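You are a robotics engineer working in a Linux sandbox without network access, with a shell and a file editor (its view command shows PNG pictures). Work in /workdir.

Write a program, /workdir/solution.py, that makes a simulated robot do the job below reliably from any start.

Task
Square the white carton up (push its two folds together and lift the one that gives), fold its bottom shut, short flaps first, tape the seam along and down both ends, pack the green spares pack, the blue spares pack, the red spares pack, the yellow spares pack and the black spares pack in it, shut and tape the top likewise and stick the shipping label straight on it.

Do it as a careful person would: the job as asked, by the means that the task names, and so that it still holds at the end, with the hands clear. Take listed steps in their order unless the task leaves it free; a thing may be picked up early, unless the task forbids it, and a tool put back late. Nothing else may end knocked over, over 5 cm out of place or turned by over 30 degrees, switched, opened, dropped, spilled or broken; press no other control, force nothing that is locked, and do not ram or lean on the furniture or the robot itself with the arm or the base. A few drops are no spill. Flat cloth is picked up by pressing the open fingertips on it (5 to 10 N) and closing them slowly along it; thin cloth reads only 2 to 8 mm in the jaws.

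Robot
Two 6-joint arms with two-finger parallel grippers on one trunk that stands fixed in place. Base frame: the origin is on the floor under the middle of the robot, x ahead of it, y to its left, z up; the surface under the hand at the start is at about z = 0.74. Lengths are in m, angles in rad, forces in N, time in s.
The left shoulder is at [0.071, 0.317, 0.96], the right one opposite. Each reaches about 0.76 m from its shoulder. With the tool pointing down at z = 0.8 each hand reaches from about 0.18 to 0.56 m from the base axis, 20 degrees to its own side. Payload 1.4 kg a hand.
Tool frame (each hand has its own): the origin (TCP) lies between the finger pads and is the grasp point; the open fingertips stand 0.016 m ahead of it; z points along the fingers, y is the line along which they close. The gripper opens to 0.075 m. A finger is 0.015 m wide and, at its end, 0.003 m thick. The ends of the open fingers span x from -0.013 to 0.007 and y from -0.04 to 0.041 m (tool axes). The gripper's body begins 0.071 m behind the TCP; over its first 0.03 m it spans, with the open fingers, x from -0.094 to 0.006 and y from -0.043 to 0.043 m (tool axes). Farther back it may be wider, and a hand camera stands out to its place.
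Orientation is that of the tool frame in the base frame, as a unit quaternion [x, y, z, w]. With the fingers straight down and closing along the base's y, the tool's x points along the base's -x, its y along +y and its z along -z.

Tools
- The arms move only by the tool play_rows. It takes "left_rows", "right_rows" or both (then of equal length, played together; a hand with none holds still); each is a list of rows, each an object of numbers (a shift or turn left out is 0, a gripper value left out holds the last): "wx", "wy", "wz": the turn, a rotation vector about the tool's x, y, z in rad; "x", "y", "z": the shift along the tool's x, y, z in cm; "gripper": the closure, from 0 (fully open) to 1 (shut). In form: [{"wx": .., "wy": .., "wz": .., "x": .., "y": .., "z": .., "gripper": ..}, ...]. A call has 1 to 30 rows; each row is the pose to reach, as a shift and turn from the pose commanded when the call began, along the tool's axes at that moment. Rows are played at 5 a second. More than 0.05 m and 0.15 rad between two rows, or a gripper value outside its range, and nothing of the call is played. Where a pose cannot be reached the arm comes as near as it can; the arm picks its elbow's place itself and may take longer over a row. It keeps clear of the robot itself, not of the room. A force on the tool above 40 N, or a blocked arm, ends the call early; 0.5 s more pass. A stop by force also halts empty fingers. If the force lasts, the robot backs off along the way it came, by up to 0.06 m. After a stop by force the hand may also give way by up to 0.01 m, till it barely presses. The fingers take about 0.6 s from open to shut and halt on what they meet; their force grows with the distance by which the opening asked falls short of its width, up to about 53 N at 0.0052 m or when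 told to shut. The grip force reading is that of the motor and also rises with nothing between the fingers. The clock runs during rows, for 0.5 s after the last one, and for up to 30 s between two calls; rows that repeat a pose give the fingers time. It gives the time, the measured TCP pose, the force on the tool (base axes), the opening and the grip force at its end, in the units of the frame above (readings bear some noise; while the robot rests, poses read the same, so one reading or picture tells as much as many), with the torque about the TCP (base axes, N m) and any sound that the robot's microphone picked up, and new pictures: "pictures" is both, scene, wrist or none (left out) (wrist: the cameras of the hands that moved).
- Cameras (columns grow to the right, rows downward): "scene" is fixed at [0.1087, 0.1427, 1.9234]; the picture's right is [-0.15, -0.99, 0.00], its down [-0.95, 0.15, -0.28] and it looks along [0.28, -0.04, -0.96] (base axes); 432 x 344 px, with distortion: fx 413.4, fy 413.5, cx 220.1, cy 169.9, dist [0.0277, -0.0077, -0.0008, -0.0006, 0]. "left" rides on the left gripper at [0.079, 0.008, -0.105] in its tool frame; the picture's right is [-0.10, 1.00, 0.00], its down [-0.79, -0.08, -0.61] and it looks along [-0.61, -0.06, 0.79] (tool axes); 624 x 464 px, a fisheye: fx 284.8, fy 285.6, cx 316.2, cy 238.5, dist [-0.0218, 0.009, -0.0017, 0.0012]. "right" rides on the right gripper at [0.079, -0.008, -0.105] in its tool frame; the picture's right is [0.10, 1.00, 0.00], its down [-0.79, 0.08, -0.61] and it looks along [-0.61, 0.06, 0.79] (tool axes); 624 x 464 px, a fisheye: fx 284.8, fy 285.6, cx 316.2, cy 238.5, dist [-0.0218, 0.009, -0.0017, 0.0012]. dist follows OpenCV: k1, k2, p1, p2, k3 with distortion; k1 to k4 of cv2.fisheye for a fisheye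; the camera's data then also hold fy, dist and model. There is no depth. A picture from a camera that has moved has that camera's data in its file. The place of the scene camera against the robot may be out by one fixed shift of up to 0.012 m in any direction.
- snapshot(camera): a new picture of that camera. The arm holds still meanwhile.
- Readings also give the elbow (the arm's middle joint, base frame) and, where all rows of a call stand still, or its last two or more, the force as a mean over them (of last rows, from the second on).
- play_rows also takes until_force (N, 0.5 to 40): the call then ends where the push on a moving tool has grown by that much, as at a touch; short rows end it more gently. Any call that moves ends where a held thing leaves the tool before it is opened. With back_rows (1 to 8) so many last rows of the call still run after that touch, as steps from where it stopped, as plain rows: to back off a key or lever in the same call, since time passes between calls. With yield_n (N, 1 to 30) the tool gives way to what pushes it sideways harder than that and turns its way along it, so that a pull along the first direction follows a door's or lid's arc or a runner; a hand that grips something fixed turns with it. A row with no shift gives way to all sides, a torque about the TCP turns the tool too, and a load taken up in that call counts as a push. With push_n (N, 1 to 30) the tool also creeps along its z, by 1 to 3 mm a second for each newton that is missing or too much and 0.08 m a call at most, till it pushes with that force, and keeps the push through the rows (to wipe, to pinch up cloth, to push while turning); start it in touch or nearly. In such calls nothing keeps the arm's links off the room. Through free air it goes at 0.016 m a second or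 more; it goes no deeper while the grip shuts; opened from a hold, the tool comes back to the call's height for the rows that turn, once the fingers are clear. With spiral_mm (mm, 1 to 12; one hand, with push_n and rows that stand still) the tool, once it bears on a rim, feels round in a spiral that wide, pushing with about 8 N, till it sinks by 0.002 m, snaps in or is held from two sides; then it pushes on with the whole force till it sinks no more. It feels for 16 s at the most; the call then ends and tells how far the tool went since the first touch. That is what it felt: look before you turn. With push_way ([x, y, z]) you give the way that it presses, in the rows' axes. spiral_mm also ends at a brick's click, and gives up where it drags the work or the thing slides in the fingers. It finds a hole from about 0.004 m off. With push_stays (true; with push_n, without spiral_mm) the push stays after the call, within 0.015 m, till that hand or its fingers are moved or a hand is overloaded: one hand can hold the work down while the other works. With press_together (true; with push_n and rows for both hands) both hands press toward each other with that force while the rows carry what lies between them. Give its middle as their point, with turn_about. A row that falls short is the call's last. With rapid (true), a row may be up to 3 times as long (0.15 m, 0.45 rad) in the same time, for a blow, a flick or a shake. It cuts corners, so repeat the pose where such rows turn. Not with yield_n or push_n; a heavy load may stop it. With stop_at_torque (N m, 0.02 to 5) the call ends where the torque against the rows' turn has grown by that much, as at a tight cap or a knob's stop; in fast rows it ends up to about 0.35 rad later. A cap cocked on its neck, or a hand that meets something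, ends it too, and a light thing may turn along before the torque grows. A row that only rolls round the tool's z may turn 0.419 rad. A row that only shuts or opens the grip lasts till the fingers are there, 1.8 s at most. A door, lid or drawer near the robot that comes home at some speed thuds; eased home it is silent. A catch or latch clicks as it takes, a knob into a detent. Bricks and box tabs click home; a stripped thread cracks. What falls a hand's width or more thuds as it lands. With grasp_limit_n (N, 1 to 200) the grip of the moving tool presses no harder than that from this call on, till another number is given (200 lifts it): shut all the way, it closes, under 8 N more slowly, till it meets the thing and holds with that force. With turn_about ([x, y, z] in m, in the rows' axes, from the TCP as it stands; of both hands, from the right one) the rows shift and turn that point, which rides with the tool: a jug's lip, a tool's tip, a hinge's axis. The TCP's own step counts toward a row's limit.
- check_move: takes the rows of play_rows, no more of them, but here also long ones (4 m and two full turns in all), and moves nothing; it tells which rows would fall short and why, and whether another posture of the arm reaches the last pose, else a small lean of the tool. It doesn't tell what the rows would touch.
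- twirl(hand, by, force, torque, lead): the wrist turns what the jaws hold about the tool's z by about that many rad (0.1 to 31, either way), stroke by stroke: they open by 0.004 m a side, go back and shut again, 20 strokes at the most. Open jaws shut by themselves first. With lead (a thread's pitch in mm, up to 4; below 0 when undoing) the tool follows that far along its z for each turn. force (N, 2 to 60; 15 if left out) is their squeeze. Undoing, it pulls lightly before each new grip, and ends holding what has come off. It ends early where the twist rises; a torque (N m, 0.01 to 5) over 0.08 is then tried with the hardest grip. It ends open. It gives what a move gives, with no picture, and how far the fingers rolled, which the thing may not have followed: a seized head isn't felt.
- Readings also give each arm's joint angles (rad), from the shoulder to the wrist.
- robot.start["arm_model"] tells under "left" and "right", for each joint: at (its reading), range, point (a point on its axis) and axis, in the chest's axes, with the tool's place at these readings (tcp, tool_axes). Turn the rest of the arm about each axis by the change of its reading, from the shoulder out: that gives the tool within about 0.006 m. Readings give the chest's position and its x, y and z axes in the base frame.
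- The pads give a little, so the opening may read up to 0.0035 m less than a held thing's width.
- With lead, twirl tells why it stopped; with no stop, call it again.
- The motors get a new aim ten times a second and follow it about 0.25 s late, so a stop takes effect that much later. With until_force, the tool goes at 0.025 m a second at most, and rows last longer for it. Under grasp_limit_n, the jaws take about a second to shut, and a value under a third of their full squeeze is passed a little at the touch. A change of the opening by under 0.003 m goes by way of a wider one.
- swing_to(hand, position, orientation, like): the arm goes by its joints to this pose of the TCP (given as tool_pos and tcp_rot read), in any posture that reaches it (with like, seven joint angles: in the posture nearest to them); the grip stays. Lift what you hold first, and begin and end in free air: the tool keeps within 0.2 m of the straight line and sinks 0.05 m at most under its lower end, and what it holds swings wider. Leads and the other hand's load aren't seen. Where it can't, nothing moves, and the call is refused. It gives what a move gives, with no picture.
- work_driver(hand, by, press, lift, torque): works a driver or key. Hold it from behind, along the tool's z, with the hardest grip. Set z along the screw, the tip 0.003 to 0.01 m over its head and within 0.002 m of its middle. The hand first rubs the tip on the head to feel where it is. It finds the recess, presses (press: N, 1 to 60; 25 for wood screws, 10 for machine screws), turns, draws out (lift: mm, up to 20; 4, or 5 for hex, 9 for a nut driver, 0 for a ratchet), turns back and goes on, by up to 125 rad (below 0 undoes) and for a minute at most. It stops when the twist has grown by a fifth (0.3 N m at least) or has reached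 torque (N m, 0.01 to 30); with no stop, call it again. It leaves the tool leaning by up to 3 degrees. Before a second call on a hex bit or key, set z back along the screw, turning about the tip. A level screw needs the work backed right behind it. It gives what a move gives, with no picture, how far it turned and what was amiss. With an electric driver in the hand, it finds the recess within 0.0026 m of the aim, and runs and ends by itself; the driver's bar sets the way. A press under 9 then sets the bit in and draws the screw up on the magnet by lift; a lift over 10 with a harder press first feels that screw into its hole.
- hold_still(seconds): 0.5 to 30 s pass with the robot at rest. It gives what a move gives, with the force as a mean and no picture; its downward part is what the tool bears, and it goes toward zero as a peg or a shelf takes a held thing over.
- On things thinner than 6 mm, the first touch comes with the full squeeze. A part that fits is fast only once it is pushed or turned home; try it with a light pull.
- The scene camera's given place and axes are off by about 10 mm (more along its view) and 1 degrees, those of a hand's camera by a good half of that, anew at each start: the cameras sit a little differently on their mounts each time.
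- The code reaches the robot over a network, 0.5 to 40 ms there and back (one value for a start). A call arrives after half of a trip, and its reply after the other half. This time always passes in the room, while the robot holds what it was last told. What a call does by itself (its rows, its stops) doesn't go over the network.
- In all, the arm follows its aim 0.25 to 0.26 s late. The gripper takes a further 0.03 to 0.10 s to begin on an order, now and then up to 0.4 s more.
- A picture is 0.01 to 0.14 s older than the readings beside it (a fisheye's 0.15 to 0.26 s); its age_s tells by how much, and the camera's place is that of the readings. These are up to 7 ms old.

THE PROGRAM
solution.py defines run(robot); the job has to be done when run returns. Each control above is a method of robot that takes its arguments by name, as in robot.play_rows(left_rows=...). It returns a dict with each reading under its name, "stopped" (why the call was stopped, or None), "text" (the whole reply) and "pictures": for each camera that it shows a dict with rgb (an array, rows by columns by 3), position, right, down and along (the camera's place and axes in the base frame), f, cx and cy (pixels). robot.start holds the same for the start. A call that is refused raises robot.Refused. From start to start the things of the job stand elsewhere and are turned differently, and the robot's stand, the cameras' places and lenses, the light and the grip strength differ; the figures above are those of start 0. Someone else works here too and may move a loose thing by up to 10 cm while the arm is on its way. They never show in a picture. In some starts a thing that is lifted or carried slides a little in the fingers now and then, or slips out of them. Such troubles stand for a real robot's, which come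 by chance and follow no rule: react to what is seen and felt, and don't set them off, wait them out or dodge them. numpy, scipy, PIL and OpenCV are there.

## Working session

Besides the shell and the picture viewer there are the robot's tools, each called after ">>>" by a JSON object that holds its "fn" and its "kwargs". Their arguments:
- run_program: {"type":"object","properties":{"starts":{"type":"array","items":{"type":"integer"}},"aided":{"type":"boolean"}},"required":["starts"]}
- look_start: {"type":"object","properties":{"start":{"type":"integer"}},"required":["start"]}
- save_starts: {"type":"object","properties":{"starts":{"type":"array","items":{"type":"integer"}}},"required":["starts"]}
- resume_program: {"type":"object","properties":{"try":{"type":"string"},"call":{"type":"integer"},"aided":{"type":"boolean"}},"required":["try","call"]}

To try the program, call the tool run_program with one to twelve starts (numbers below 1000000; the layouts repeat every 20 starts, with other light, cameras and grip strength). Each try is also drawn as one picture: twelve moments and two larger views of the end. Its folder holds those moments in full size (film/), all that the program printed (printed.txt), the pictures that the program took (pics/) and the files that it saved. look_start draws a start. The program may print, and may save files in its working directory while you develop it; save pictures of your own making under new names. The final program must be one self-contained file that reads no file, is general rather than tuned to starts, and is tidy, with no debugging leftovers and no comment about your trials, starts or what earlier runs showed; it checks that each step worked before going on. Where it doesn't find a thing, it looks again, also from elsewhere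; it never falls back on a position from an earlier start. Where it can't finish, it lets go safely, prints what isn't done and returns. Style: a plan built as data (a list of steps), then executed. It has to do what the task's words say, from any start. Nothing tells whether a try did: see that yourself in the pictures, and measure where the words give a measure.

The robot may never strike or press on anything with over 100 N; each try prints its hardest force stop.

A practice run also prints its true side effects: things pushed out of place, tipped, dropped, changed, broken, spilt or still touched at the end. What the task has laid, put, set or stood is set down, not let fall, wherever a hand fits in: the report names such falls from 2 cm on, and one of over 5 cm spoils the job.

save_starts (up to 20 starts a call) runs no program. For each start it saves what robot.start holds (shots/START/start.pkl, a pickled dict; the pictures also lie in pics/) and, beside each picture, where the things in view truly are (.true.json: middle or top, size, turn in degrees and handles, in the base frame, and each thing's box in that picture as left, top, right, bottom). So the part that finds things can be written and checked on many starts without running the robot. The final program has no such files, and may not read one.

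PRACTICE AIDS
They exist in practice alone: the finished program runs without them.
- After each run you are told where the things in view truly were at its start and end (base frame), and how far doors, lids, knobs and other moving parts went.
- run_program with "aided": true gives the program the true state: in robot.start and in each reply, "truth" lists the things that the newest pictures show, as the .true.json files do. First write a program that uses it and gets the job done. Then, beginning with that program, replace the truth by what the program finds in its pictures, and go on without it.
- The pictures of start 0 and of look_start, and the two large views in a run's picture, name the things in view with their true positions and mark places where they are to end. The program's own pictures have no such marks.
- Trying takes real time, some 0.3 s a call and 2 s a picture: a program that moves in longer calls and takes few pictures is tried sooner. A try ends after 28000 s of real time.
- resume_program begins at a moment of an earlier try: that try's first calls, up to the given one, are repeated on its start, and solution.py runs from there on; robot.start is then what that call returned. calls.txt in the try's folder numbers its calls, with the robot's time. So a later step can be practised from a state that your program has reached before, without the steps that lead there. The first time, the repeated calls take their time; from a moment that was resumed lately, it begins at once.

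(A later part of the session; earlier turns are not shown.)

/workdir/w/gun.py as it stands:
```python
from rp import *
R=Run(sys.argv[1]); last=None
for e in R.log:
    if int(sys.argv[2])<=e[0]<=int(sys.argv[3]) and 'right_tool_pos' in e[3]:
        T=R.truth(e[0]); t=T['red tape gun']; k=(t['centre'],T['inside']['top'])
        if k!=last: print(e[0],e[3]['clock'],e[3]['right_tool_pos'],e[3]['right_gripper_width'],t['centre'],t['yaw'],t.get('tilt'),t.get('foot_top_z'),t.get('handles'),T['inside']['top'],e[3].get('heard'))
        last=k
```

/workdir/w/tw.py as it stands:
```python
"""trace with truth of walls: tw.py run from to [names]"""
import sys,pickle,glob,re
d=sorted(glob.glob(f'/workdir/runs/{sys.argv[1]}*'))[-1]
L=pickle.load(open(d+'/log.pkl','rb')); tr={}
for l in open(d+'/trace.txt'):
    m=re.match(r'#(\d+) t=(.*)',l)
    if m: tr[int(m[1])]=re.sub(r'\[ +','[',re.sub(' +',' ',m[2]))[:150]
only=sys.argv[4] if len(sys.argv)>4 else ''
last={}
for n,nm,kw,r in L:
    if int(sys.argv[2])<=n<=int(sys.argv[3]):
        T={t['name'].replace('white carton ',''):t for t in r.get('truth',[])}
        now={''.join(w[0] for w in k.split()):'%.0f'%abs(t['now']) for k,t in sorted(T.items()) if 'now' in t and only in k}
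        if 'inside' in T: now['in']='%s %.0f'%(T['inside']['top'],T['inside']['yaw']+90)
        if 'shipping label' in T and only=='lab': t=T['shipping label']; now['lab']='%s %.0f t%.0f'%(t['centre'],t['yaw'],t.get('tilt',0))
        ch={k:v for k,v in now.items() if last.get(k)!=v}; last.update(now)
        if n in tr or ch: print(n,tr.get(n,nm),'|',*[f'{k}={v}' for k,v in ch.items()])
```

```bash
cd /workdir/w; python gun.py 111_start122 0 690 | cut -c1-150; echo; python gun.py 111_start115 440 520 | cut -c1-150; python tw.py 111_start115 470 540 zzz | cut -c1-140; cat rp.py
```

```text
1 0.8 [0.2733, 0.018, 0.9596] 0.075 [0.363, -0.156, 0.769] 2.0 0 [0.74, 0.798] [[0.271, -0.177, 0.769]] [0.274, 0.261, 0.828] None
82 153.5 [0.3066, -0.1748, 0.7703] 0.0218 [0.363, -0.153, 0.769] 4.0 0 [0.74, 0.798] [[0.271, -0.178, 0.769]] [0.274, 0.261, 0.828] None
83 154.6 [0.3087, -0.1737, 0.8033] 0.0218 [0.365, -0.153, 0.802] 5.0 1 [0.771, 0.833] [[0.273, -0.177, 0.801]] [0.274, 0.261, 0.828] None
84 158.3 [0.2376, -0.3008, 0.7987] 0.0218 [0.233, -0.241, 0.799] 80.0 2 [0.767, 0.831] [[0.234, -0.336, 0.8]] [0.274, 0.261, 0.828] None
85 160.6 [0.2362, -0.3002, 0.7684] 0.0218 [0.232, -0.241, 0.769] 80.0 0 [0.74, 0.799] [[0.233, -0.336, 0.769]] [0.274, 0.261, 0.828] None
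86 161.3 [0.2365, -0.301, 0.7695] 0.0218 [0.232, -0.242, 0.77] 80.0 1 [0.739, 0.801] [[0.234, -0.337, 0.771]] [0.274, 0.261, 0.828] None
87 162.0 [0.2345, -0.3026, 0.7679] 0.0468 [0.231, -0.242, 0.769] 80.0 0 [0.74, 0.798] [[0.231, -0.337, 0.769]] [0.274, 0.261, 0.828] None
88 163.3 [0.2405, -0.2985, 0.8396] 0.0468 [0.232, -0.242, 0.769] 80.0 0 [0.74, 0.798] [[0.233, -0.337, 0.769]] [0.274, 0.261, 0.828] None
141 268.2 [0.5046, 0.0467, 0.8046] 0.0 [0.232, -0.242, 0.769] 80.0 0 [0.74, 0.798] [[0.233, -0.337, 0.769]] [0.352, 0.266, 0.828] None
153 285.4 [0.493, 0.0096, 0.7652] 0.0 [0.232, -0.242, 0.769] 80.0 0 [0.74, 0.798] [[0.233, -0.337, 0.769]] [0.351, 0.266, 0.829] None
154 286.9 [0.487, 0.019, 0.7766] 0.0 [0.232, -0.242, 0.769] 80.0 0 [0.74, 0.798] [[0.233, -0.337, 0.769]] [0.351, 0.266, 0.828] None
155 292.0 [0.4639, 0.0809, 0.9037] 0.0 [0.232, -0.242, 0.769] 80.0 0 [0.74, 0.798] [[0.233, -0.337, 0.769]] [0.354, 0.27, 0.83] None
156 293.7 [0.4492, 0.1227, 0.9237] 0.0 [0.232, -0.242, 0.769] 80.0 0 [0.74, 0.798] [[0.233, -0.337, 0.769]] [0.354, 0.268, 0.831] None
158 305.0 [0.4922, 0.0052, 0.7872] 0.0 [0.232, -0.242, 0.769] 80.0 0 [0.74, 0.798] [[0.233, -0.337, 0.769]] [0.353, 0.268, 0.828] None
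171 330.3 [0.4541, 0.0994, 0.9147] 0.0239 [0.232, -0.242, 0.769] 80.0 0 [0.74, 0.798] [[0.233, -0.337, 0.769]] [0.351, 0.284, 0.835] None
172 332.0 [0.4478, 0.0706, 0.9164] 0.0206 [0.232, -0.242, 0.769] 80.0 0 [0.74, 0.798] [[0.233, -0.337, 0.769]] [0.357, 0.246, 0.831] None
173 332.8 [0.4417, 0.0541, 0.9117] 0.0205 [0.232, -0.242, 0.769] 80.0 0 [0.74, 0.798] [[0.233, -0.337, 0.769]] [0.352, 0.249, 0.833] None
174 333.6 [0.4424, 0.0546, 0.9156] 0.0208 [0.232, -0.242, 0.769] 80.0 0 [0.74, 0.798] [[0.233, -0.337, 0.769]] [0.358, 0.225, 0.83] None
175 339.3 [0.4192, -0.0307, 0.9261] 0.0206 [0.232, -0.242, 0.769] 80.0 0 [0.74, 0.798] [[0.233, -0.337, 0.769]] [0.379, 0.078, 0.833] None
176 340.2 [0.4195, -0.0175, 0.922] 0.0209 [0.232, -0.242, 0.769] 80.0 0 [0.74, 0.798] [[0.233, -0.337, 0.769]] [0.379, 0.077, 0.833] None
177 341.1 [0.4198, -0.0172, 0.9215] 0.0208 [0.232, -0.242, 0.769] 80.0 0 [0.74, 0.798] [[0.233, -0.337, 0.769]] [0.379, 0.08, 0.828] None
180 357.4 [0.4212, 0.064, 0.8821] 0.0206 [0.232, -0.242, 0.769] 80.0 0 [0.74, 0.798] [[0.233, -0.337, 0.769]] [0.378, 0.076, 0.828] None
181 363.9 [0.4183, -0.1213, 0.9354] 0.0205 [0.232, -0.242, 0.769] 80.0 0 [0.74, 0.798] [[0.233, -0.337, 0.769]] [0.378, 0.078, 0.828] None
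193 387.6 [0.4525, -0.1414, 0.9033] 0.0604 [0.232, -0.242, 0.769] 80.0 0 [0.74, 0.798] [[0.233, -0.337, 0.769]] [0.444, -0.001, 0.933] None
194 389.3 [0.4495, -0.1753, 0.8911] 0.0605 [0.232, -0.242, 0.769] 80.0 0 [0.74, 0.798] [[0.233, -0.337, 0.769]] [0.442, -0.004, 0.921] None
204 401.6 [0.4394, -0.1366, 0.9866] 0.0027 [0.232, -0.242, 0.769] 80.0 0 [0.74, 0.798] [[0.233, -0.337, 0.769]] [0.44, -0.026, 0.921] None
205 403.7 [0.4849, -0.1634, 0.9892] 0.0026 [0.232, -0.242, 0.769] 80.0 0 [0.74, 0.798] [[0.233, -0.337, 0.769]] [0.463, -0.039, 0.923] None
206 404.6 [0.4848, -0.164, 0.989] 0.0296 [0.232, -0.242, 0.769] 80.0 0 [0.74, 0.798] [[0.233, -0.337, 0.769]] [0.464, -0.041, 0.921] None
217 427.9 [0.4766, -0.1278, 0.9024] 0.0 [0.232, -0.242, 0.769] 80.0 0 [0.74, 0.798] [[0.233, -0.337, 0.769]] [0.468, -0.042, 0.921] None
219 442.7 [0.4839, -0.1775, 1.0087] 0.0 [0.232, -0.242, 0.769] 80.0 0 [0.74, 0.798] [[0.233, -0.337, 0.769]] [0.467, -0.042, 0.921] None
230 461.8 [0.429, -0.0134, 0.9341] 0.025 [0.232, -0.242, 0.769] 80.0 0 [0.74, 0.798] [[0.233, -0.337, 0.769]] [0.468, -0.042, 0.921] None
232 464.7 [0.4304, -0.0133, 0.9337] 0.025 [0.232, -0.242, 0.769] 80.0 0 [0.74, 0.798] [[0.233, -0.337, 0.769]] [0.47, -0.041, 0.921] None
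233 466.6 [0.4309, -0.0132, 0.9332] 0.025 [0.232, -0.242, 0.769] 80.0 0 [0.74, 0.798] [[0.233, -0.337, 0.769]] [0.469, -0.041, 0.921] None
235 470.4 [0.5125, -0.1151, 1.0103] 0.0 [0.232, -0.242, 0.769] 80.0 0 [0.74, 0.798] [[0.233, -0.337, 0.769]] [0.47, -0.04, 0.921] None
236 471.8 [0.5104, -0.1173, 1.0028] 0.0 [0.232, -0.242, 0.769] 80.0 0 [0.74, 0.798] [[0.233, -0.337, 0.769]] [0.471, -0.04, 0.921] None
238 474.4 [0.5006, -0.1191, 0.955] 0.0 [0.232, -0.242, 0.769] 80.0 0 [0.74, 0.798] [[0.233, -0.337, 0.769]] [0.473, -0.04, 0.921] None
239 475.7 [0.5006, -0.1193, 0.954] 0.0 [0.232, -0.242, 0.769] 80.0 0 [0.74, 0.798] [[0.233, -0.337, 0.769]] [0.472, -0.039, 0.921] None
243 482.6 [0.5008, -0.1203, 0.9425] 0.0 [0.232, -0.242, 0.769] 80.0 0 [0.74, 0.798] [[0.233, -0.337, 0.769]] [0.474, -0.039, 0.921] None
244 484.5 [0.5033, -0.1193, 0.943] 0.0 [0.232, -0.242, 0.769] 80.0 0 [0.74, 0.798] [[0.233, -0.337, 0.769]] [0.476, -0.044, 0.921] None
245 486.1 [0.5051, -0.1207, 1.0103] 0.0 [0.232, -0.242, 0.769] 80.0 0 [0.74, 0.798] [[0.233, -0.337, 0.769]] [0.472, -0.042, 0.922] None
246 487.4 [0.4483, -0.1297, 0.9986] 0.0 [0.232, -0.242, 0.769] 80.0 0 [0.74, 0.798] [[0.233, -0.337, 0.769]] [0.472, -0.04, 0.921] None
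248 490.0 [0.4544, -0.1303, 0.9541] 0.0 [0.232, -0.242, 0.769] 80.0 0 [0.74, 0.798] [[0.233, -0.337, 0.769]] [0.474, -0.039, 0.921] None
250 492.3 [0.4567, -0.1295, 0.9421] 0.0 [0.232, -0.242, 0.769] 80.0 0 [0.74, 0.798] [[0.233, -0.337, 0.769]] [0.477, -0.039, 0.921] None
252 500.6 [0.4581, -0.1292, 0.942] 0.0 [0.232, -0.242, 0.769] 80.0 0 [0.74, 0.798] [[0.233, -0.337, 0.769]] [0.478, -0.039, 0.921] None
253 501.9 [0.4594, -0.1284, 0.9844] 0.0 [0.232, -0.242, 0.769] 80.0 0 [0.74, 0.798] [[0.233, -0.337, 0.769]] [0.478, -0.038, 0.921] None
254 503.2 [0.3859, -0.2143, 0.991] 0.0 [0.232, -0.242, 0.769] 80.0 0 [0.74, 0.798] [[0.233, -0.337, 0.769]] [0.478, -0.039, 0.921] None
255 504.2 [0.3866, -0.2132, 0.9938] 0.0 [0.232, -0.242, 0.769] 80.0 0 [0.74, 0.798] [[0.233, -0.337, 0.769]] [0.478, -0.038, 0.921] None
257 506.6 [0.2428, -0.2809, 0.8388] 0.0468 [0.232, -0.242, 0.769] 80.0 0 [0.74, 0.798] [[0.233, -0.337, 0.769]] [0.478, -0.039, 0.921] None
262 511.6 [0.2458, -0.2967, 0.7996] 0.0218 [0.236, -0.242, 0.803] 81.0 2 [0.769, 0.836] [[0.238, -0.337, 0.805]] [0.478, -0.039, 0.921] None
263 518.1 [0.5122, -0.2777, 1.1392] 0.0218 [0.503, -0.283, 1.086] 97.0 90 [0.922, 1.251] [[0.503, -0.289, 1.181]] [0.478, -0.039, 0.921] None
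264 519.6 [0.5146, -0.2753, 1.1075] 0.0218 [0.506, -0.279, 1.055] 94.0 91 [0.89, 1.219] [[0.505, -0.286, 1.15]] [0.478, -0.039, 0.921] None
267 522.6 [0.5172, -0.2722, 1.0439] 0.0218 [0.509, -0.28, 0.992] 93.0 91 [0.83, 1.154] [[0.508, -0.279, 1.087]] [0.478, -0.039, 0.921] None
268 524.5 [0.5133, -0.2504, 1.037] 0.0218 [0.505, -0.258, 0.984] 95.0 90 [0.82, 1.148] [[0.505, -0.265, 1.079]] [0.478, -0.038, 0.921] None
269 531.1 [0.5067, -0.1967, 1.1139] 0.0218 [0.498, -0.201, 1.064] 88.0 92 [0.899, 1.229] [[0.495, -0.209, 1.159]] [0.479, -0.038, 0.921] rip, rip, rip
270 534.3 [0.4959, -0.1398, 1.0811] 0.0218 [0.485, -0.127, 1.033] 93.0 92 [0.869, 1.196] [[0.486, -0.163, 1.121]] [0.479, -0.038, 0.921] rip, rip
271 535.3 [0.4959, -0.1399, 1.0809] 0.0218 [0.485, -0.127, 1.032] 93.0 92 [0.869, 1.196] [[0.486, -0.163, 1.121]] [0.479, -0.038, 0.921] None
273 538.1 [0.4958, -0.1398, 1.0807] 0.0218 [0.485, -0.126, 1.032] 94.0 92 [0.869, 1.195] [[0.487, -0.163, 1.12]] [0.477, -0.039, 0.921] None
276 551.0 [0.4527, 0.1506, 1.1033] 0.0218 [0.448, 0.104, 1.078] -77.0 93 [0.923, 1.234] [[0.432, 0.179, 1.134]] [0.475, -0.039, 0.921] rip, rip, rip
277 552.9 [0.4477, 0.2026, 1.0506] 0.0218 [0.444, 0.149, 1.045] -79.0 92 [0.924, 1.166] [[0.427, 0.239, 1.068]] [0.475, -0.039, 0.921] None
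278 558.9 [0.4479, 0.2023, 1.0502] 0.0218 [0.444, 0.148, 1.045] -79.0 92 [0.924, 1.166] [[0.427, 0.239, 1.067]] [0.474, -0.039, 0.921] None
279 560.6 [0.448, 0.2019, 1.0495] 0.0218 [0.443, 0.148, 1.044] -80.0 92 [0.924, 1.165] [[0.427, 0.239, 1.067]] [0.479, -0.038, 0.921] None
280 567.2 [0.4631, 0.2229, 1.021] 0.0219 [0.452, 0.174, 1.002] -83.0 90 [0.859, 1.145] [[0.442, 0.259, 1.045]] [0.482, -0.039, 0.921] rip, rip, rip
281 569.1 [0.4585, 0.2302, 1.0096] 0.0219 [0.451, 0.176, 0.989] -84.0 91 [0.846, 1.131] [[0.442, 0.261, 1.031]] [0.482, -0.039, 0.921] None
282 570.4 [0.4584, 0.2304, 1.0097] 0.0219 [0.451, 0.176, 0.988] -84.0 91 [0.846, 1.131] [[0.442, 0.261, 1.031]] [0.474, -0.039, 0.921] None
283 575.1 [0.4584, 0.2305, 1.0097] 0.0219 [0.451, 0.177, 0.988] -84.0 91 [0.846, 1.131] [[0.442, 0.261, 1.031]] [0.474, -0.039, 0.921] None
284 578.0 [0.4594, 0.2167, 1.0838] 0.0219 [0.451, 0.186, 1.033] -80.0 91 [0.868, 1.198] [[0.445, 0.227, 1.119]] [0.474, -0.039, 0.921] snap
285 585.1 [0.3392, -0.2751, 0.932] 0.0218 [0.298, -0.235, 0.92] 115.0 21 [0.84, 1.0] [[0.352, -0.309, 0.947]] [0.474, -0.039, 0.921] None
286 588.2 [0.2425, -0.2969, 0.7987] 0.0218 [0.234, -0.242, 0.803] 79.0 1 [0.772, 0.834] [[0.234, -0.337, 0.804]] [0.474, -0.039, 0.921] None
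287 590.1 [0.2424, -0.2969, 0.7646] 0.0218 [0.234, -0.241, 0.769] 80.0 1 [0.739, 0.799] [[0.234, -0.336, 0.77]] [0.474, -0.039, 0.921] None
288 591.4 [0.2426, -0.295, 0.7637] 0.0468 [0.235, -0.241, 0.769] 80.0 0 [0.74, 0.798] [[0.235, -0.336, 0.769]] [0.474, -0.039, 0.921] None
298 602.8 [0.477, -0.1871, 0.8811] 0.0598 [0.235, -0.241, 0.769] 80.0 0 [0.74, 0.798] [[0.236, -0.336, 0.769]] [0.476, -0.042, 0.922] None
299 607.1 [0.4523, -0.0617, 0.8533] 0.0599 [0.235, -0.241, 0.769] 80.0 0 [0.74, 0.798] [[0.236, -0.336, 0.769]] [0.493, 0.082, 0.838] None
300 608.8 [0.4515, -0.0947, 0.8426] 0.0598 [0.235, -0.241, 0.769] 80.0 0 [0.74, 0.798] [[0.236, -0.336, 0.769]] [0.491, 0.083, 0.829] None
309 619.6 [0.4422, -0.0604, 0.8319] 0.0599 [0.235, -0.241, 0.769] 80.0 0 [0.74, 0.798] [[0.236, -0.336, 0.769]] [0.492, 0.083, 0.829] None
420 842.0 [0.4948, -0.2234, 0.9051] 0.0027 [0.235, -0.241, 0.769] 80.0 0 [0.74, 0.798] [[0.236, -0.336, 0.769]] [0.486, -0.099, 0.748] None
421 842.9 [0.4949, -0.2234, 0.9047] 0.0297 [0.235, -0.241, 0.769] 80.0 0 [0.74, 0.798] [[0.236, -0.336, 0.769]] [0.487, -0.099, 0.748] None
432 865.9 [0.4881, -0.1802, 0.8263] 0.0 [0.235, -0.241, 0.769] 80.0 0 [0.74, 0.798] [[0.236, -0.336, 0.769]] [0.488, -0.099, 0.748] None
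448 905.2 [0.4521, -0.0671, 0.849] 0.0251 [0.235, -0.241, 0.769] 80.0 0 [0.74, 0.798] [[0.236, -0.336, 0.769]] [0.487, -0.101, 0.748] None
449 907.0 [0.4531, -0.0675, 0.933] 0.025 [0.235, -0.241, 0.769] 80.0 0 [0.74, 0.798] [[0.236, -0.336, 0.769]] [0.487, -0.102, 0.748] None
450 909.1 [0.5258, -0.1779, 0.9254] 0.0 [0.235, -0.241, 0.769] 80.0 0 [0.74, 0.798] [[0.236, -0.336, 0.769]] [0.488, -0.103, 0.748] None
451 910.4 [0.5239, -0.18, 0.9197] 0.0 [0.235, -0.241, 0.769] 80.0 0 [0.74, 0.798] [[0.236, -0.336, 0.769]] [0.489, -0.105, 0.748] None
452 911.9 [0.5115, -0.1832, 0.8694] 0.0 [0.235, -0.241, 0.769] 80.0 0 [0.74, 0.798] [[0.236, -0.336, 0.769]] [0.49, -0.105, 0.748] None
453 913.0 [0.5111, -0.1829, 0.8684] 0.0 [0.235, -0.241, 0.769] 80.0 0 [0.74, 0.798] [[0.236, -0.336, 0.769]] [0.49, -0.104, 0.748] None
454 914.4 [0.5111, -0.1823, 0.8679] 0.0 [0.235, -0.241, 0.769] 80.0 0 [0.74, 0.798] [[0.236, -0.336, 0.769]] [0.489, -0.103, 0.748] None
459 923.2 [0.5199, -0.1824, 0.8581] 0.0 [0.235, -0.241, 0.769] 80.0 0 [0.74, 0.798] [[0.236, -0.336, 0.769]] [0.497, -0.104, 0.748] None
460 924.7 [0.5135, -0.1836, 0.926] 0.0 [0.235, -0.241, 0.769] 80.0 0 [0.74, 0.798] [[0.236, -0.336, 0.769]] [0.495, -0.105, 0.748] None
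461 926.0 [0.4583, -0.1864, 0.9148] 0.0 [0.235, -0.241, 0.769] 80.0 0 [0.74, 0.798] [[0.236, -0.336, 0.769]] [0.496, -0.103, 0.748] None
462 927.5 [0.4644, -0.1862, 0.8683] 0.0 [0.235, -0.241, 0.769] 80.0 0 [0.74, 0.798] [[0.236, -0.336, 0.769]] [0.495, -0.102, 0.748] None
464 930.0 [0.4651, -0.1854, 0.8669] 0.0 [0.235, -0.241, 0.769] 80.0 0 [0.74, 0.798] [[0.236, -0.336, 0.769]] [0.495, -0.101, 0.748] None
478 960.5 [0.248, -0.2941, 0.7645] 0.0218 [0.237, -0.242, 0.769] 81.0 0 [0.74, 0.798] [[0.239, -0.337, 0.769]] [0.495, -0.101, 0.748] None
479 961.7 [0.2522, -0.2942, 0.8006] 0.0218 [0.24, -0.242, 0.804] 81.0 2 [0.772, 0.836] [[0.243, -0.337, 0.805]] [0.495, -0.101, 0.748] None
480 967.2 [0.499, -0.3379, 1.0483] 0.0218 [0.489, -0.34, 0.997] 94.0 89 [0.832, 1.162] [[0.49, -0.349, 1.092]] [0.495, -0.101, 0.748] None
481 968.7 [0.5019, -0.3378, 1.0204] 0.0218 [0.493, -0.342, 0.97] 87.0 91 [0.805, 1.135] [[0.491, -0.349, 1.065]] [0.495, -0.101, 0.748] None
484 971.7 [0.5112, -0.3375, 0.9588] 0.0218 [0.502, -0.346, 0.909] 86.0 91 [0.747, 1.072] [[0.501, -0.345, 1.004]] [0.495, -0.101, 0.748] None
485 973.6 [0.5101, -0.3146, 0.9545] 0.0218 [0.502, -0.323, 0.904] 88.0 91 [0.74, 1.068] [[0.501, -0.329, 0.999]] [0.495, -0.101, 0.748] rip
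486 980.2 [0.5057, -0.2589, 1.0262] 0.0218 [0.497, -0.263, 0.979] 83.0 92 [0.813, 1.145] [[0.494, -0.271, 1.074]] [0.495, -0.101, 0.748] rip, snap, ri
487 983.3 [0.5024, -0.2021, 0.9951] 0.0218 [0.494, -0.19, 0.949] 88.0 91 [0.785, 1.113] [[0.492, -0.225, 1.038]] [0.495, -0.101, 0.748] rip, rip
491 991.7 [0.5025, -0.2022, 0.9946] 0.0218 [0.494, -0.19, 0.948] 88.0 91 [0.785, 1.112] [[0.492, -0.226, 1.036]] [0.495, -0.101, 0.748] None
493 999.3 [0.4933, 0.093, 1.0155] 0.0218 [0.483, 0.047, 0.994] -84.0 92 [0.839, 1.149] [[0.476, 0.124, 1.049]] [0.495, -0.101, 0.748] rip, rip, rip
494 1001.2 [0.4923, 0.1471, 0.9657] 0.0218 [0.482, 0.094, 0.962] -86.0 92 [0.84, 1.083] [[0.475, 0.186, 0.985]] [0.495, -0.101, 0.748] None
495 1006.3 [0.4923, 0.1466, 0.9654] 0.0218 [0.482, 0.094, 0.961] -86.0 92 [0.84, 1.083] [[0.476, 0.186, 0.985]] [0.495, -0.101, 0.748] None
496 1008.0 [0.4922, 0.1462, 0.9652] 0.0218 [0.481, 0.094, 0.961] -86.0 92 [0.84, 1.083] [[0.475, 0.186, 0.984]] [0.495, -0.101, 0.748] None
497 1014.5 [0.5068, 0.1628, 0.9344] 0.0218 [0.491, 0.116, 0.919] -88.0 90 [0.777, 1.06] [[0.489, 0.201, 0.961]] [0.495, -0.101, 0.748] rip, rip, rip
498 1016.5 [0.5038, 0.1713, 0.925] 0.0218 [0.491, 0.119, 0.907] -89.0 91 [0.765, 1.05] [[0.49, 0.204, 0.95]] [0.496, -0.101, 0.748] snap, rip
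499 1017.9 [0.5036, 0.1715, 0.9229] 0.0218 [0.492, 0.119, 0.905] -89.0 91 [0.763, 1.047] [[0.491, 0.204, 0.947]] [0.495, -0.101, 0.748] None
501 1025.5 [0.5044, 0.1562, 0.9999] 0.0218 [0.494, 0.126, 0.954] -85.0 91 [0.789, 1.119] [[0.491, 0.167, 1.039]] [0.495, -0.101, 0.748] snap
502 1032.3 [0.3204, -0.2841, 0.9462] 0.0218 [0.292, -0.237, 0.938] 100.0 16 [0.87, 1.007] [[0.324, -0.324, 0.959]] [0.495, -0.101, 0.748] None
503 1035.2 [0.2467, -0.296, 0.8003] 0.0218 [0.236, -0.243, 0.804] 80.0 1 [0.773, 0.834] [[0.238, -0.338, 0.804]] [0.495, -0.101, 0.748] None
504 1037.3 [0.2456, -0.2944, 0.7652] 0.0218 [0.235, -0.241, 0.769] 81.0 1 [0.739, 0.799] [[0.237, -0.336, 0.77]] [0.495, -0.101, 0.748] None
506 1039.3 [0.2543, -0.293, 0.8409] 0.0468 [0.237, -0.242, 0.769] 82.0 0 [0.74, 0.798] [[0.24, -0.337, 0.769]] [0.495, -0.101, 0.748] None
542 1109.6 [0.2455, -0.2976, 0.8397] 0.0468 [0.237, -0.242, 0.769] 82.0 0 [0.74, 0.798] [[0.24, -0.337, 0.769]] [0.496, -0.101, 0.748] None
547 1114.5 [0.2534, -0.2942, 0.7996] 0.0218 [0.241, -0.243, 0.803] 82.0 2 [0.77, 0.836] [[0.244, -0.338, 0.805]] [0.496, -0.101, 0.748] None
548 1121.1 [0.5134, -0.3326, 1.0495] 0.0218 [0.503, -0.337, 1.0] 96.0 90 [0.836, 1.165] [[0.505, -0.345, 1.095]] [0.496, -0.101, 0.748] None
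549 1122.6 [0.515, -0.3309, 1.0212] 0.0218 [0.506, -0.335, 0.973] 91.0 91 [0.808, 1.137] [[0.505, -0.343, 1.067]] [0.496, -0.101, 0.748] None
550 1123.6 [0.5145, -0.3307, 1.0205] 0.0218 [0.506, -0.335, 0.972] 92.0 91 [0.807, 1.136] [[0.505, -0.343, 1.066]] [0.496, -0.101, 0.748] None
552 1125.8 [0.5319, -0.3266, 0.9605] 0.0218 [0.525, -0.335, 0.912] 81.0 92 [0.749, 1.076] [[0.521, -0.335, 1.007]] [0.496, -0.101, 0.748] None
553 1127.7 [0.5305, -0.3086, 0.9546] 0.0218 [0.524, -0.319, 0.906] 84.0 92 [0.741, 1.07] [[0.52, -0.323, 1.001]] [0.496, -0.101, 0.748] None
554 1134.3 [0.5208, -0.2532, 1.0263] 0.0218 [0.514, -0.258, 0.98] 81.0 93 [0.815, 1.146] [[0.509, -0.266, 1.075]] [0.496, -0.101, 0.748] rip
555 1137.5 [0.5148, -0.194, 0.9949] 0.0218 [0.506, -0.183, 0.95] 88.0 93 [0.786, 1.114] [[0.504, -0.218, 1.038]] [0.496, -0.101, 0.748] snap, rip
558 1141.3 [0.5147, -0.1941, 0.995] 0.0218 [0.507, -0.183, 0.95] 89.0 93 [0.785, 1.114] [[0.504, -0.218, 1.038]] [0.496, -0.101, 0.748] None
559 1145.0 [0.5146, -0.194, 0.9948] 0.0218 [0.507, -0.183, 0.949] 89.0 93 [0.785, 1.114] [[0.504, -0.219, 1.038]] [0.496, -0.101, 0.748] None
560 1151.7 [0.5028, 0.099, 1.0153] 0.0218 [0.503, 0.052, 0.994] -71.0 97 [0.838, 1.15] [[0.481, 0.127, 1.049]] [0.496, -0.101, 0.748] rip
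561 1153.6 [0.4986, 0.1547, 0.9657] 0.0218 [0.499, 0.102, 0.962] -75.0 95 [0.839, 1.085] [[0.476, 0.192, 0.986]] [0.496, -0.101, 0.748] None
562 1158.5 [0.499, 0.1551, 0.9648] 0.0218 [0.499, 0.103, 0.962] -75.0 95 [0.839, 1.084] [[0.476, 0.192, 0.984]] [0.496, -0.101, 0.748] None
563 1160.3 [0.499, 0.155, 0.9643] 0.0218 [0.498, 0.103, 0.961] -75.0 95 [0.839, 1.083] [[0.475, 0.193, 0.984]] [0.496, -0.101, 0.748] None
564 1166.8 [0.5162, 0.1685, 0.9338] 0.0218 [0.509, 0.122, 0.921] -78.0 94 [0.782, 1.06] [[0.492, 0.207, 0.959]] [0.496, -0.102, 0.748] None
565 1168.8 [0.5134, 0.1792, 0.9237] 0.0218 [0.51, 0.127, 0.907] -78.0 95 [0.766, 1.049] [[0.493, 0.211, 0.948]] [0.496, -0.102, 0.748] snap
566 1170.2 [0.5136, 0.179, 0.9238] 0.0218 [0.511, 0.127, 0.907] -78.0 95 [0.765, 1.049] [[0.494, 0.211, 0.947]] [0.496, -0.102, 0.748] None
567 1174.8 [0.5135, 0.1791, 0.9233] 0.0218 [0.51, 0.127, 0.906] -77.0 95 [0.764, 1.048] [[0.493, 0.211, 0.947]] [0.496, -0.102, 0.748] None
568 1177.8 [0.5105, 0.1678, 1.0017] 0.0218 [0.508, 0.137, 0.957] -57.0 98 [0.79, 1.124] [[0.491, 0.178, 1.041]] [0.496, -0.102, 0.748] None
569 1184.6 [0.2474, -0.2948, 0.8942] 0.0218 [0.235, -0.243, 0.892] 81.0 7 [0.843, 0.942] [[0.239, -0.338, 0.904]] [0.496, -0.102, 0.748] None
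570 1186.7 [0.2489, -0.296, 0.8001] 0.0218 [0.239, -0.245, 0.799] 80.0 7 [0.75, 0.848] [[0.24, -0.339, 0.81]] [0.496, -0.102, 0.748] None
571 1188.6 [0.2535, -0.285, 0.7663] 0.0219 [0.243, -0.232, 0.771] 81.0 2 [0.737, 0.804] [[0.245, -0.327, 0.773]] [0.496, -0.102, 0.748] None
572 1189.9 [0.249, -0.292, 0.7638] 0.0468 [0.243, -0.232, 0.769] 80.0 0 [0.74, 0.798] [[0.244, -0.327, 0.769]] [0.496, -0.102, 0.748] None
598 1233.5 [0.4926, -0.2347, 0.8082] 0.0599 [0.243, -0.232, 0.769] 80.0 0 [0.74, 0.798] [[0.244, -0.327, 0.769]] [0.496, -0.101, 0.748] None
599 1238.5 [0.478, -0.0434, 0.8168] 0.0599 [0.243, -0.232, 0.769] 80.0 0 [0.74, 0.798] [[0.244, -0.327, 0.769]] [0.484, 0.088, 0.748] None
600 1240.2 [0.4772, -0.0813, 0.8119] 0.0598 [0.243, -0.232, 0.769] 80.0 0 [0.74, 0.798] [[0.244, -0.327, 0.769]] [0.484, 0.085, 0.748] None
612 1268.0 [0.3046, -0.316, 0.8184] 0.0713 [0.235, -0.248, 0.771] 106.0 3 [0.733, 0.809] [[0.277, -0.333, 0.766]] [0.484, 0.085, 0.748] None
613 1273.9 [0.3137, -0.3165, 0.8415] 0.0002 [0.268, -0.242, 0.769] 103.0 0 [0.74, 0.798] [[0.306, -0.329, 0.769]] [0.484, 0.085, 0.748] None

441 780.5 [0.4122, -0.2367, 1.0312] 0.0597 [0.34, -0.314, 0.769] -60.0 0 [0.74, 0.798] [[0.278, -0.242, 0.769]] [0.448, -0.037, 0.921] None
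443 786.1 [0.4124, -0.2367, 1.0314] 0.0597 [0.34, -0.314, 0.769] -60.0 0 [0.74, 0.798] [[0.278, -0.242, 0.769]] [0.447, -0.037, 0.921] None
444 787.5 [0.4129, -0.2355, 1.0714] 0.0597 [0.34, -0.314, 0.769] -60.0 0 [0.74, 0.798] [[0.278, -0.242, 0.769]] [0.448, -0.037, 0.921] None
453 801.2 [0.3009, -0.2783, 0.7636] 0.0217 [0.34, -0.313, 0.769] -60.0 0 [0.74, 0.798] [[0.279, -0.241, 0.769]] [0.448, -0.037, 0.921] None
454 802.4 [0.3008, -0.2794, 0.7992] 0.0217 [0.34, -0.314, 0.804] -60.0 0 [0.773, 0.834] [[0.278, -0.241, 0.804]] [0.448, -0.037, 0.921] None
458 812.7 [0.5122, -0.2596, 1.1192] 0.0 [0.34, -0.314, 0.804] -60.0 0 [0.773, 0.834] [[0.278, -0.241, 0.804]] [0.446, -0.01, 0.921] None
459 814.9 [0.5122, -0.2596, 1.1192] 0.0 [0.498, -0.326, 0.767] 163.0 176 [0.727, 0.808] [[0.582, -0.369, 0.761]] [0.445, -0.01, 0.921] None
488 870.6 [0.5529, -0.3592, 0.7708] 0.0217 [0.498, -0.325, 0.767] 164.0 176 [0.727, 0.807] [[0.583, -0.368, 0.761]] [0.445, -0.01, 0.921] None
489 871.8 [0.5542, -0.3599, 0.8061] 0.0217 [0.499, -0.326, 0.8] 164.0 177 [0.761, 0.839] [[0.584, -0.368, 0.795]] [0.445, -0.01, 0.921] None
490 876.3 [0.5857, -0.1469, 1.0615] 0.0217 [0.595, -0.209, 1.055] -85.0 86 [0.973, 1.138] [[0.587, -0.114, 1.061]] [0.445, -0.01, 0.921] None
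491 880.5 [0.5834, -0.2499, 0.802] 0.0217 [0.574, -0.313, 0.81] -99.0 106 [0.693, 0.927] [[0.593, -0.221, 0.793]] [0.445, -0.01, 0.921] None
492 882.5 [0.6082, -0.2275, 0.7907] 0.0217 [0.599, -0.293, 0.799] -99.0 105 [0.682, 0.915] [[0.618, -0.201, 0.782]] [0.445, -0.01, 0.921] None
493 883.8 [0.606, -0.2278, 0.7839] 0.0467 [0.592, -0.296, 0.789] -104.0 90 [0.676, 0.903] [[0.615, -0.205, 0.772]] [0.445, -0.01, 0.921] None
494 885.1 [0.5522, -0.2717, 0.8139] 0.0467 [0.573, -0.32, 0.798] -81.0 90 [0.713, 0.883] [[0.558, -0.226, 0.801]] [0.445, -0.01, 0.921] None
495 888.2 [0.5421, -0.2685, 0.9544] 0.0747 [0.577, -0.279, 0.789] -90.0 90 [0.676, 0.903] [[0.578, -0.185, 0.772]] [0.445, -0.01, 0.921] None
508 906.3 [0.4747, -0.1688, 0.89] 0.0597 [0.577, -0.279, 0.789] -90.0 90 [0.676, 0.903] [[0.578, -0.185, 0.772]] [0.453, -0.045, 0.923] None
509 907.9 [0.4804, -0.1928, 0.8946] 0.0597 [0.579, -0.289, 0.789] -91.0 90 [0.676, 0.903] [[0.581, -0.196, 0.772]] [0.453, -0.045, 0.923] None
470 840 recover:262 R e[-1 0 2] F[-1 -1 -1] w74.7 m0.31  | in=[0.445, -0.01, 0.921] 13
473 844 recover:262 R e[4 0 -2] F[0 -1 0] w74.7 m0.18  |
476 849 rest:36 R e[-2 -2 0] F[1 0 0] w74.7 m0.17  |
478 855 locate:124 L e[-2 -2 -1] F[0 0 2] w74.5 m0.31 R e[-3 1 -2] F[0 0 1] w74.7 m0.18  |
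483 863 rest:36 L e[-1 -1 0] F[1 1 -2] w74.5 m0.15  |
484 867 take:68 R e[-1 2 0] F[-4 0 0] w46.7 m0.86  |
487 870 take:70 R e[-2 -1 0] F[0 0 1] w46.7 m0.95  |
488 871 take:72 R e[-1 0 0] F[1 0 4] w21.7 m0.95  |
489 872 take:75 R e[2 -1 0] F[0 0 -7] w21.7 m0.93  |
491 880 put:91 R e[1 -1 1] F[-1 0 0] w21.7 m0.20  |
492 882 put:93 R e[2 1 5] F[-2 0 -1] w21.7 m0.22  |
493 884 put:96 R e[0 0 -2] F[-1 1 2] w46.7 m0.22  |
494 885 put:97 R e[-2 0 -4] F[1 1 -2] w46.7 m0.17  |
495 888 bring_gun:73 R e[2 1 -2] F[-3 -2 0] w74.7 m0.35  |
499 898 locate:124 L e[-1 -2 -2] F[-2 -1 1] w74.5 m0.39 R e[-2 2 -2] F[2 -2 -1] w74.7 m0.27  |
503 902 clamp:109 L e[-7 -2 -7] F[2 0 -1] w59.5 m0.23 R e[1 4 4] F[-4 0 0] w59.7 m0.60  |
507 905 clamp:111 L e[1 -1 -1] F[-5 11 1] w59.5 m0.16 R e[-2 -1 -1] F[1 -9 -2] w59.7 m0.53  |
508 906 slide:161 L e[-3 -8 4] F[-8 19 2] w59.5 m0.08 R e[1 -2 -2] F[-1 -15 0] w59.7 m0.62  | in=[0.453, -0.045, 0.923] 14
509 908 unclamp:116 L e[1 0 3] F[2 -2 -3] w59.5 m0.14 R e[-1 3 2] F[-4 0 1] w59.7 m0.69  |
510 910 locate:124 L e[0 -1 -1] F[-3 -2 0] w59.5 m0.30 R e[-1 1 -3] F[3 -1 0] w59.7 m0.19  |
512 snapshot | in=[0.451, -0.037, 0.921] 14
"""offline replay of a run's views"""
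import sys; sys.path[:0]=['/workdir/src','/workdir/w']
from dev2 import *
import json
class Run:
    def __init__(s,name):
        s.d=d=sorted(glob.glob(f'/workdir/runs/{name}*'))[-1]; s.log=pickle.load(open(d+'/log.pkl','rb')); s.marks=pickle.load(open(d+'/job.pkl','rb'))
        snaps=[e for e in s.log if e[1]=='snapshot']; fs=sorted(glob.glob(d+'/pics/*.png'),key=lambda f:int(os.path.basename(f).split('_')[0]))[-len(snaps):]
        s.file={e[0]:f for e,f in zip(snaps,fs)}; s.hand={e[0]:e[2]['camera'] for e in snaps}
    def job(s,n):
        m=[m for m in s.marks if m[3]<=n] or s.marks[:1]; j=upgrade(pickle.loads(m[-1][2])); j.rig.robot=s; [a.__dict__.setdefault('astray',False) for a in j.arms]; return j
    def truth(s,n):
        class R: start={'truth':[t for e in s.log if e[0]<=n for t in e[3].get('truth',[])]}; Refused=None
        return {**s.marks[0][4],**Spy(R).T}
    def snapshot(s,camera): return {'pictures':{camera:s.pic}}
    def view(s,j,n):
        j.rig.note(dict([e[3] for e in s.log if e[0]<=n and 'clock' in e[3] and 'left_tool_pos' in e[3]][-1],stopped=None,text='')); f=s.file[n]
        s.pic=json.load(open(f[:-4]+'.json')); s.pic['rgb']=cv2.imread(f)[...,::-1]; s.pic.setdefault('f',s.pic.get('fx')); s.n=n; j.rig.settled=True
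        return j.eyes.view(getattr(j,s.hand[n]))
def wire(im,v,corners,col):
    for a,b in corners[v.silhouette(corners)]: cv2.polylines(im,[np.int32(v.pixels(np.linspace(a,b,12))*8)],0,col,1,cv2.LINE_AA,3)
def bgr(v): return np.ascontiguousarray(v.rgb[...,::-1])
def out(ims,cols=2,sc=.8):
    ims=[cv2.resize(i if i.ndim==3 else cv2.cvtColor(i,8),None,fx=sc,fy=sc,interpolation=cv2.INTER_AREA) for i in ims]
    while len(ims)%cols: ims.append(ims[0]*0)
    cv2.imwrite('/workdir/w/a.png',np.vstack([np.hstack(ims[i:i+cols]) for i in range(0,len(ims),cols)]))
def true_pack(T,c): p=make_pack(c); p.frame=standing(*T[c]['centre'][:2],rad(T[c]['yaw'])); return p
def showfit(j,V):
    ims=[]; C=j.carton
    filled=[corners_of(box,0.012) for name,thing in j.things.items() if name!='table' for box in thing.boxes()]
    tt=j.things["table"].frame(block([*2*(HALF_TABLE-.06),0]))
    for v in V:
        im=bgr(v); o=C.outlines[0]
        ins=v.within(C.frame(C.solids[0]))&v.clear; tn=v.maps['table'].astype(int)-v.maps['wall']
        if C.raised(): ins&=~v.cover(np.vstack(C.raised()))
        bes=v.cover(tt)&v.cover(C.frame(resting((0.5,0.7,0.3))))&~v.cover(*filled)&v.clear
        im[(ins&(tn>100))>0]=(0,255,0); im[(bes&(tn<-150))>0]=(255,0,255)
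        wire(im,v,C.frame(o[0]),(0,0,255)); e,r=v.edges(C.frame,o,6)
        for u in v.pixels(v.p+r@v.R.T): cv2.circle(im,np.int32(u+.5).tolist(),1,(255,255,0),-1)
        ims.append(im)
    return ims
```

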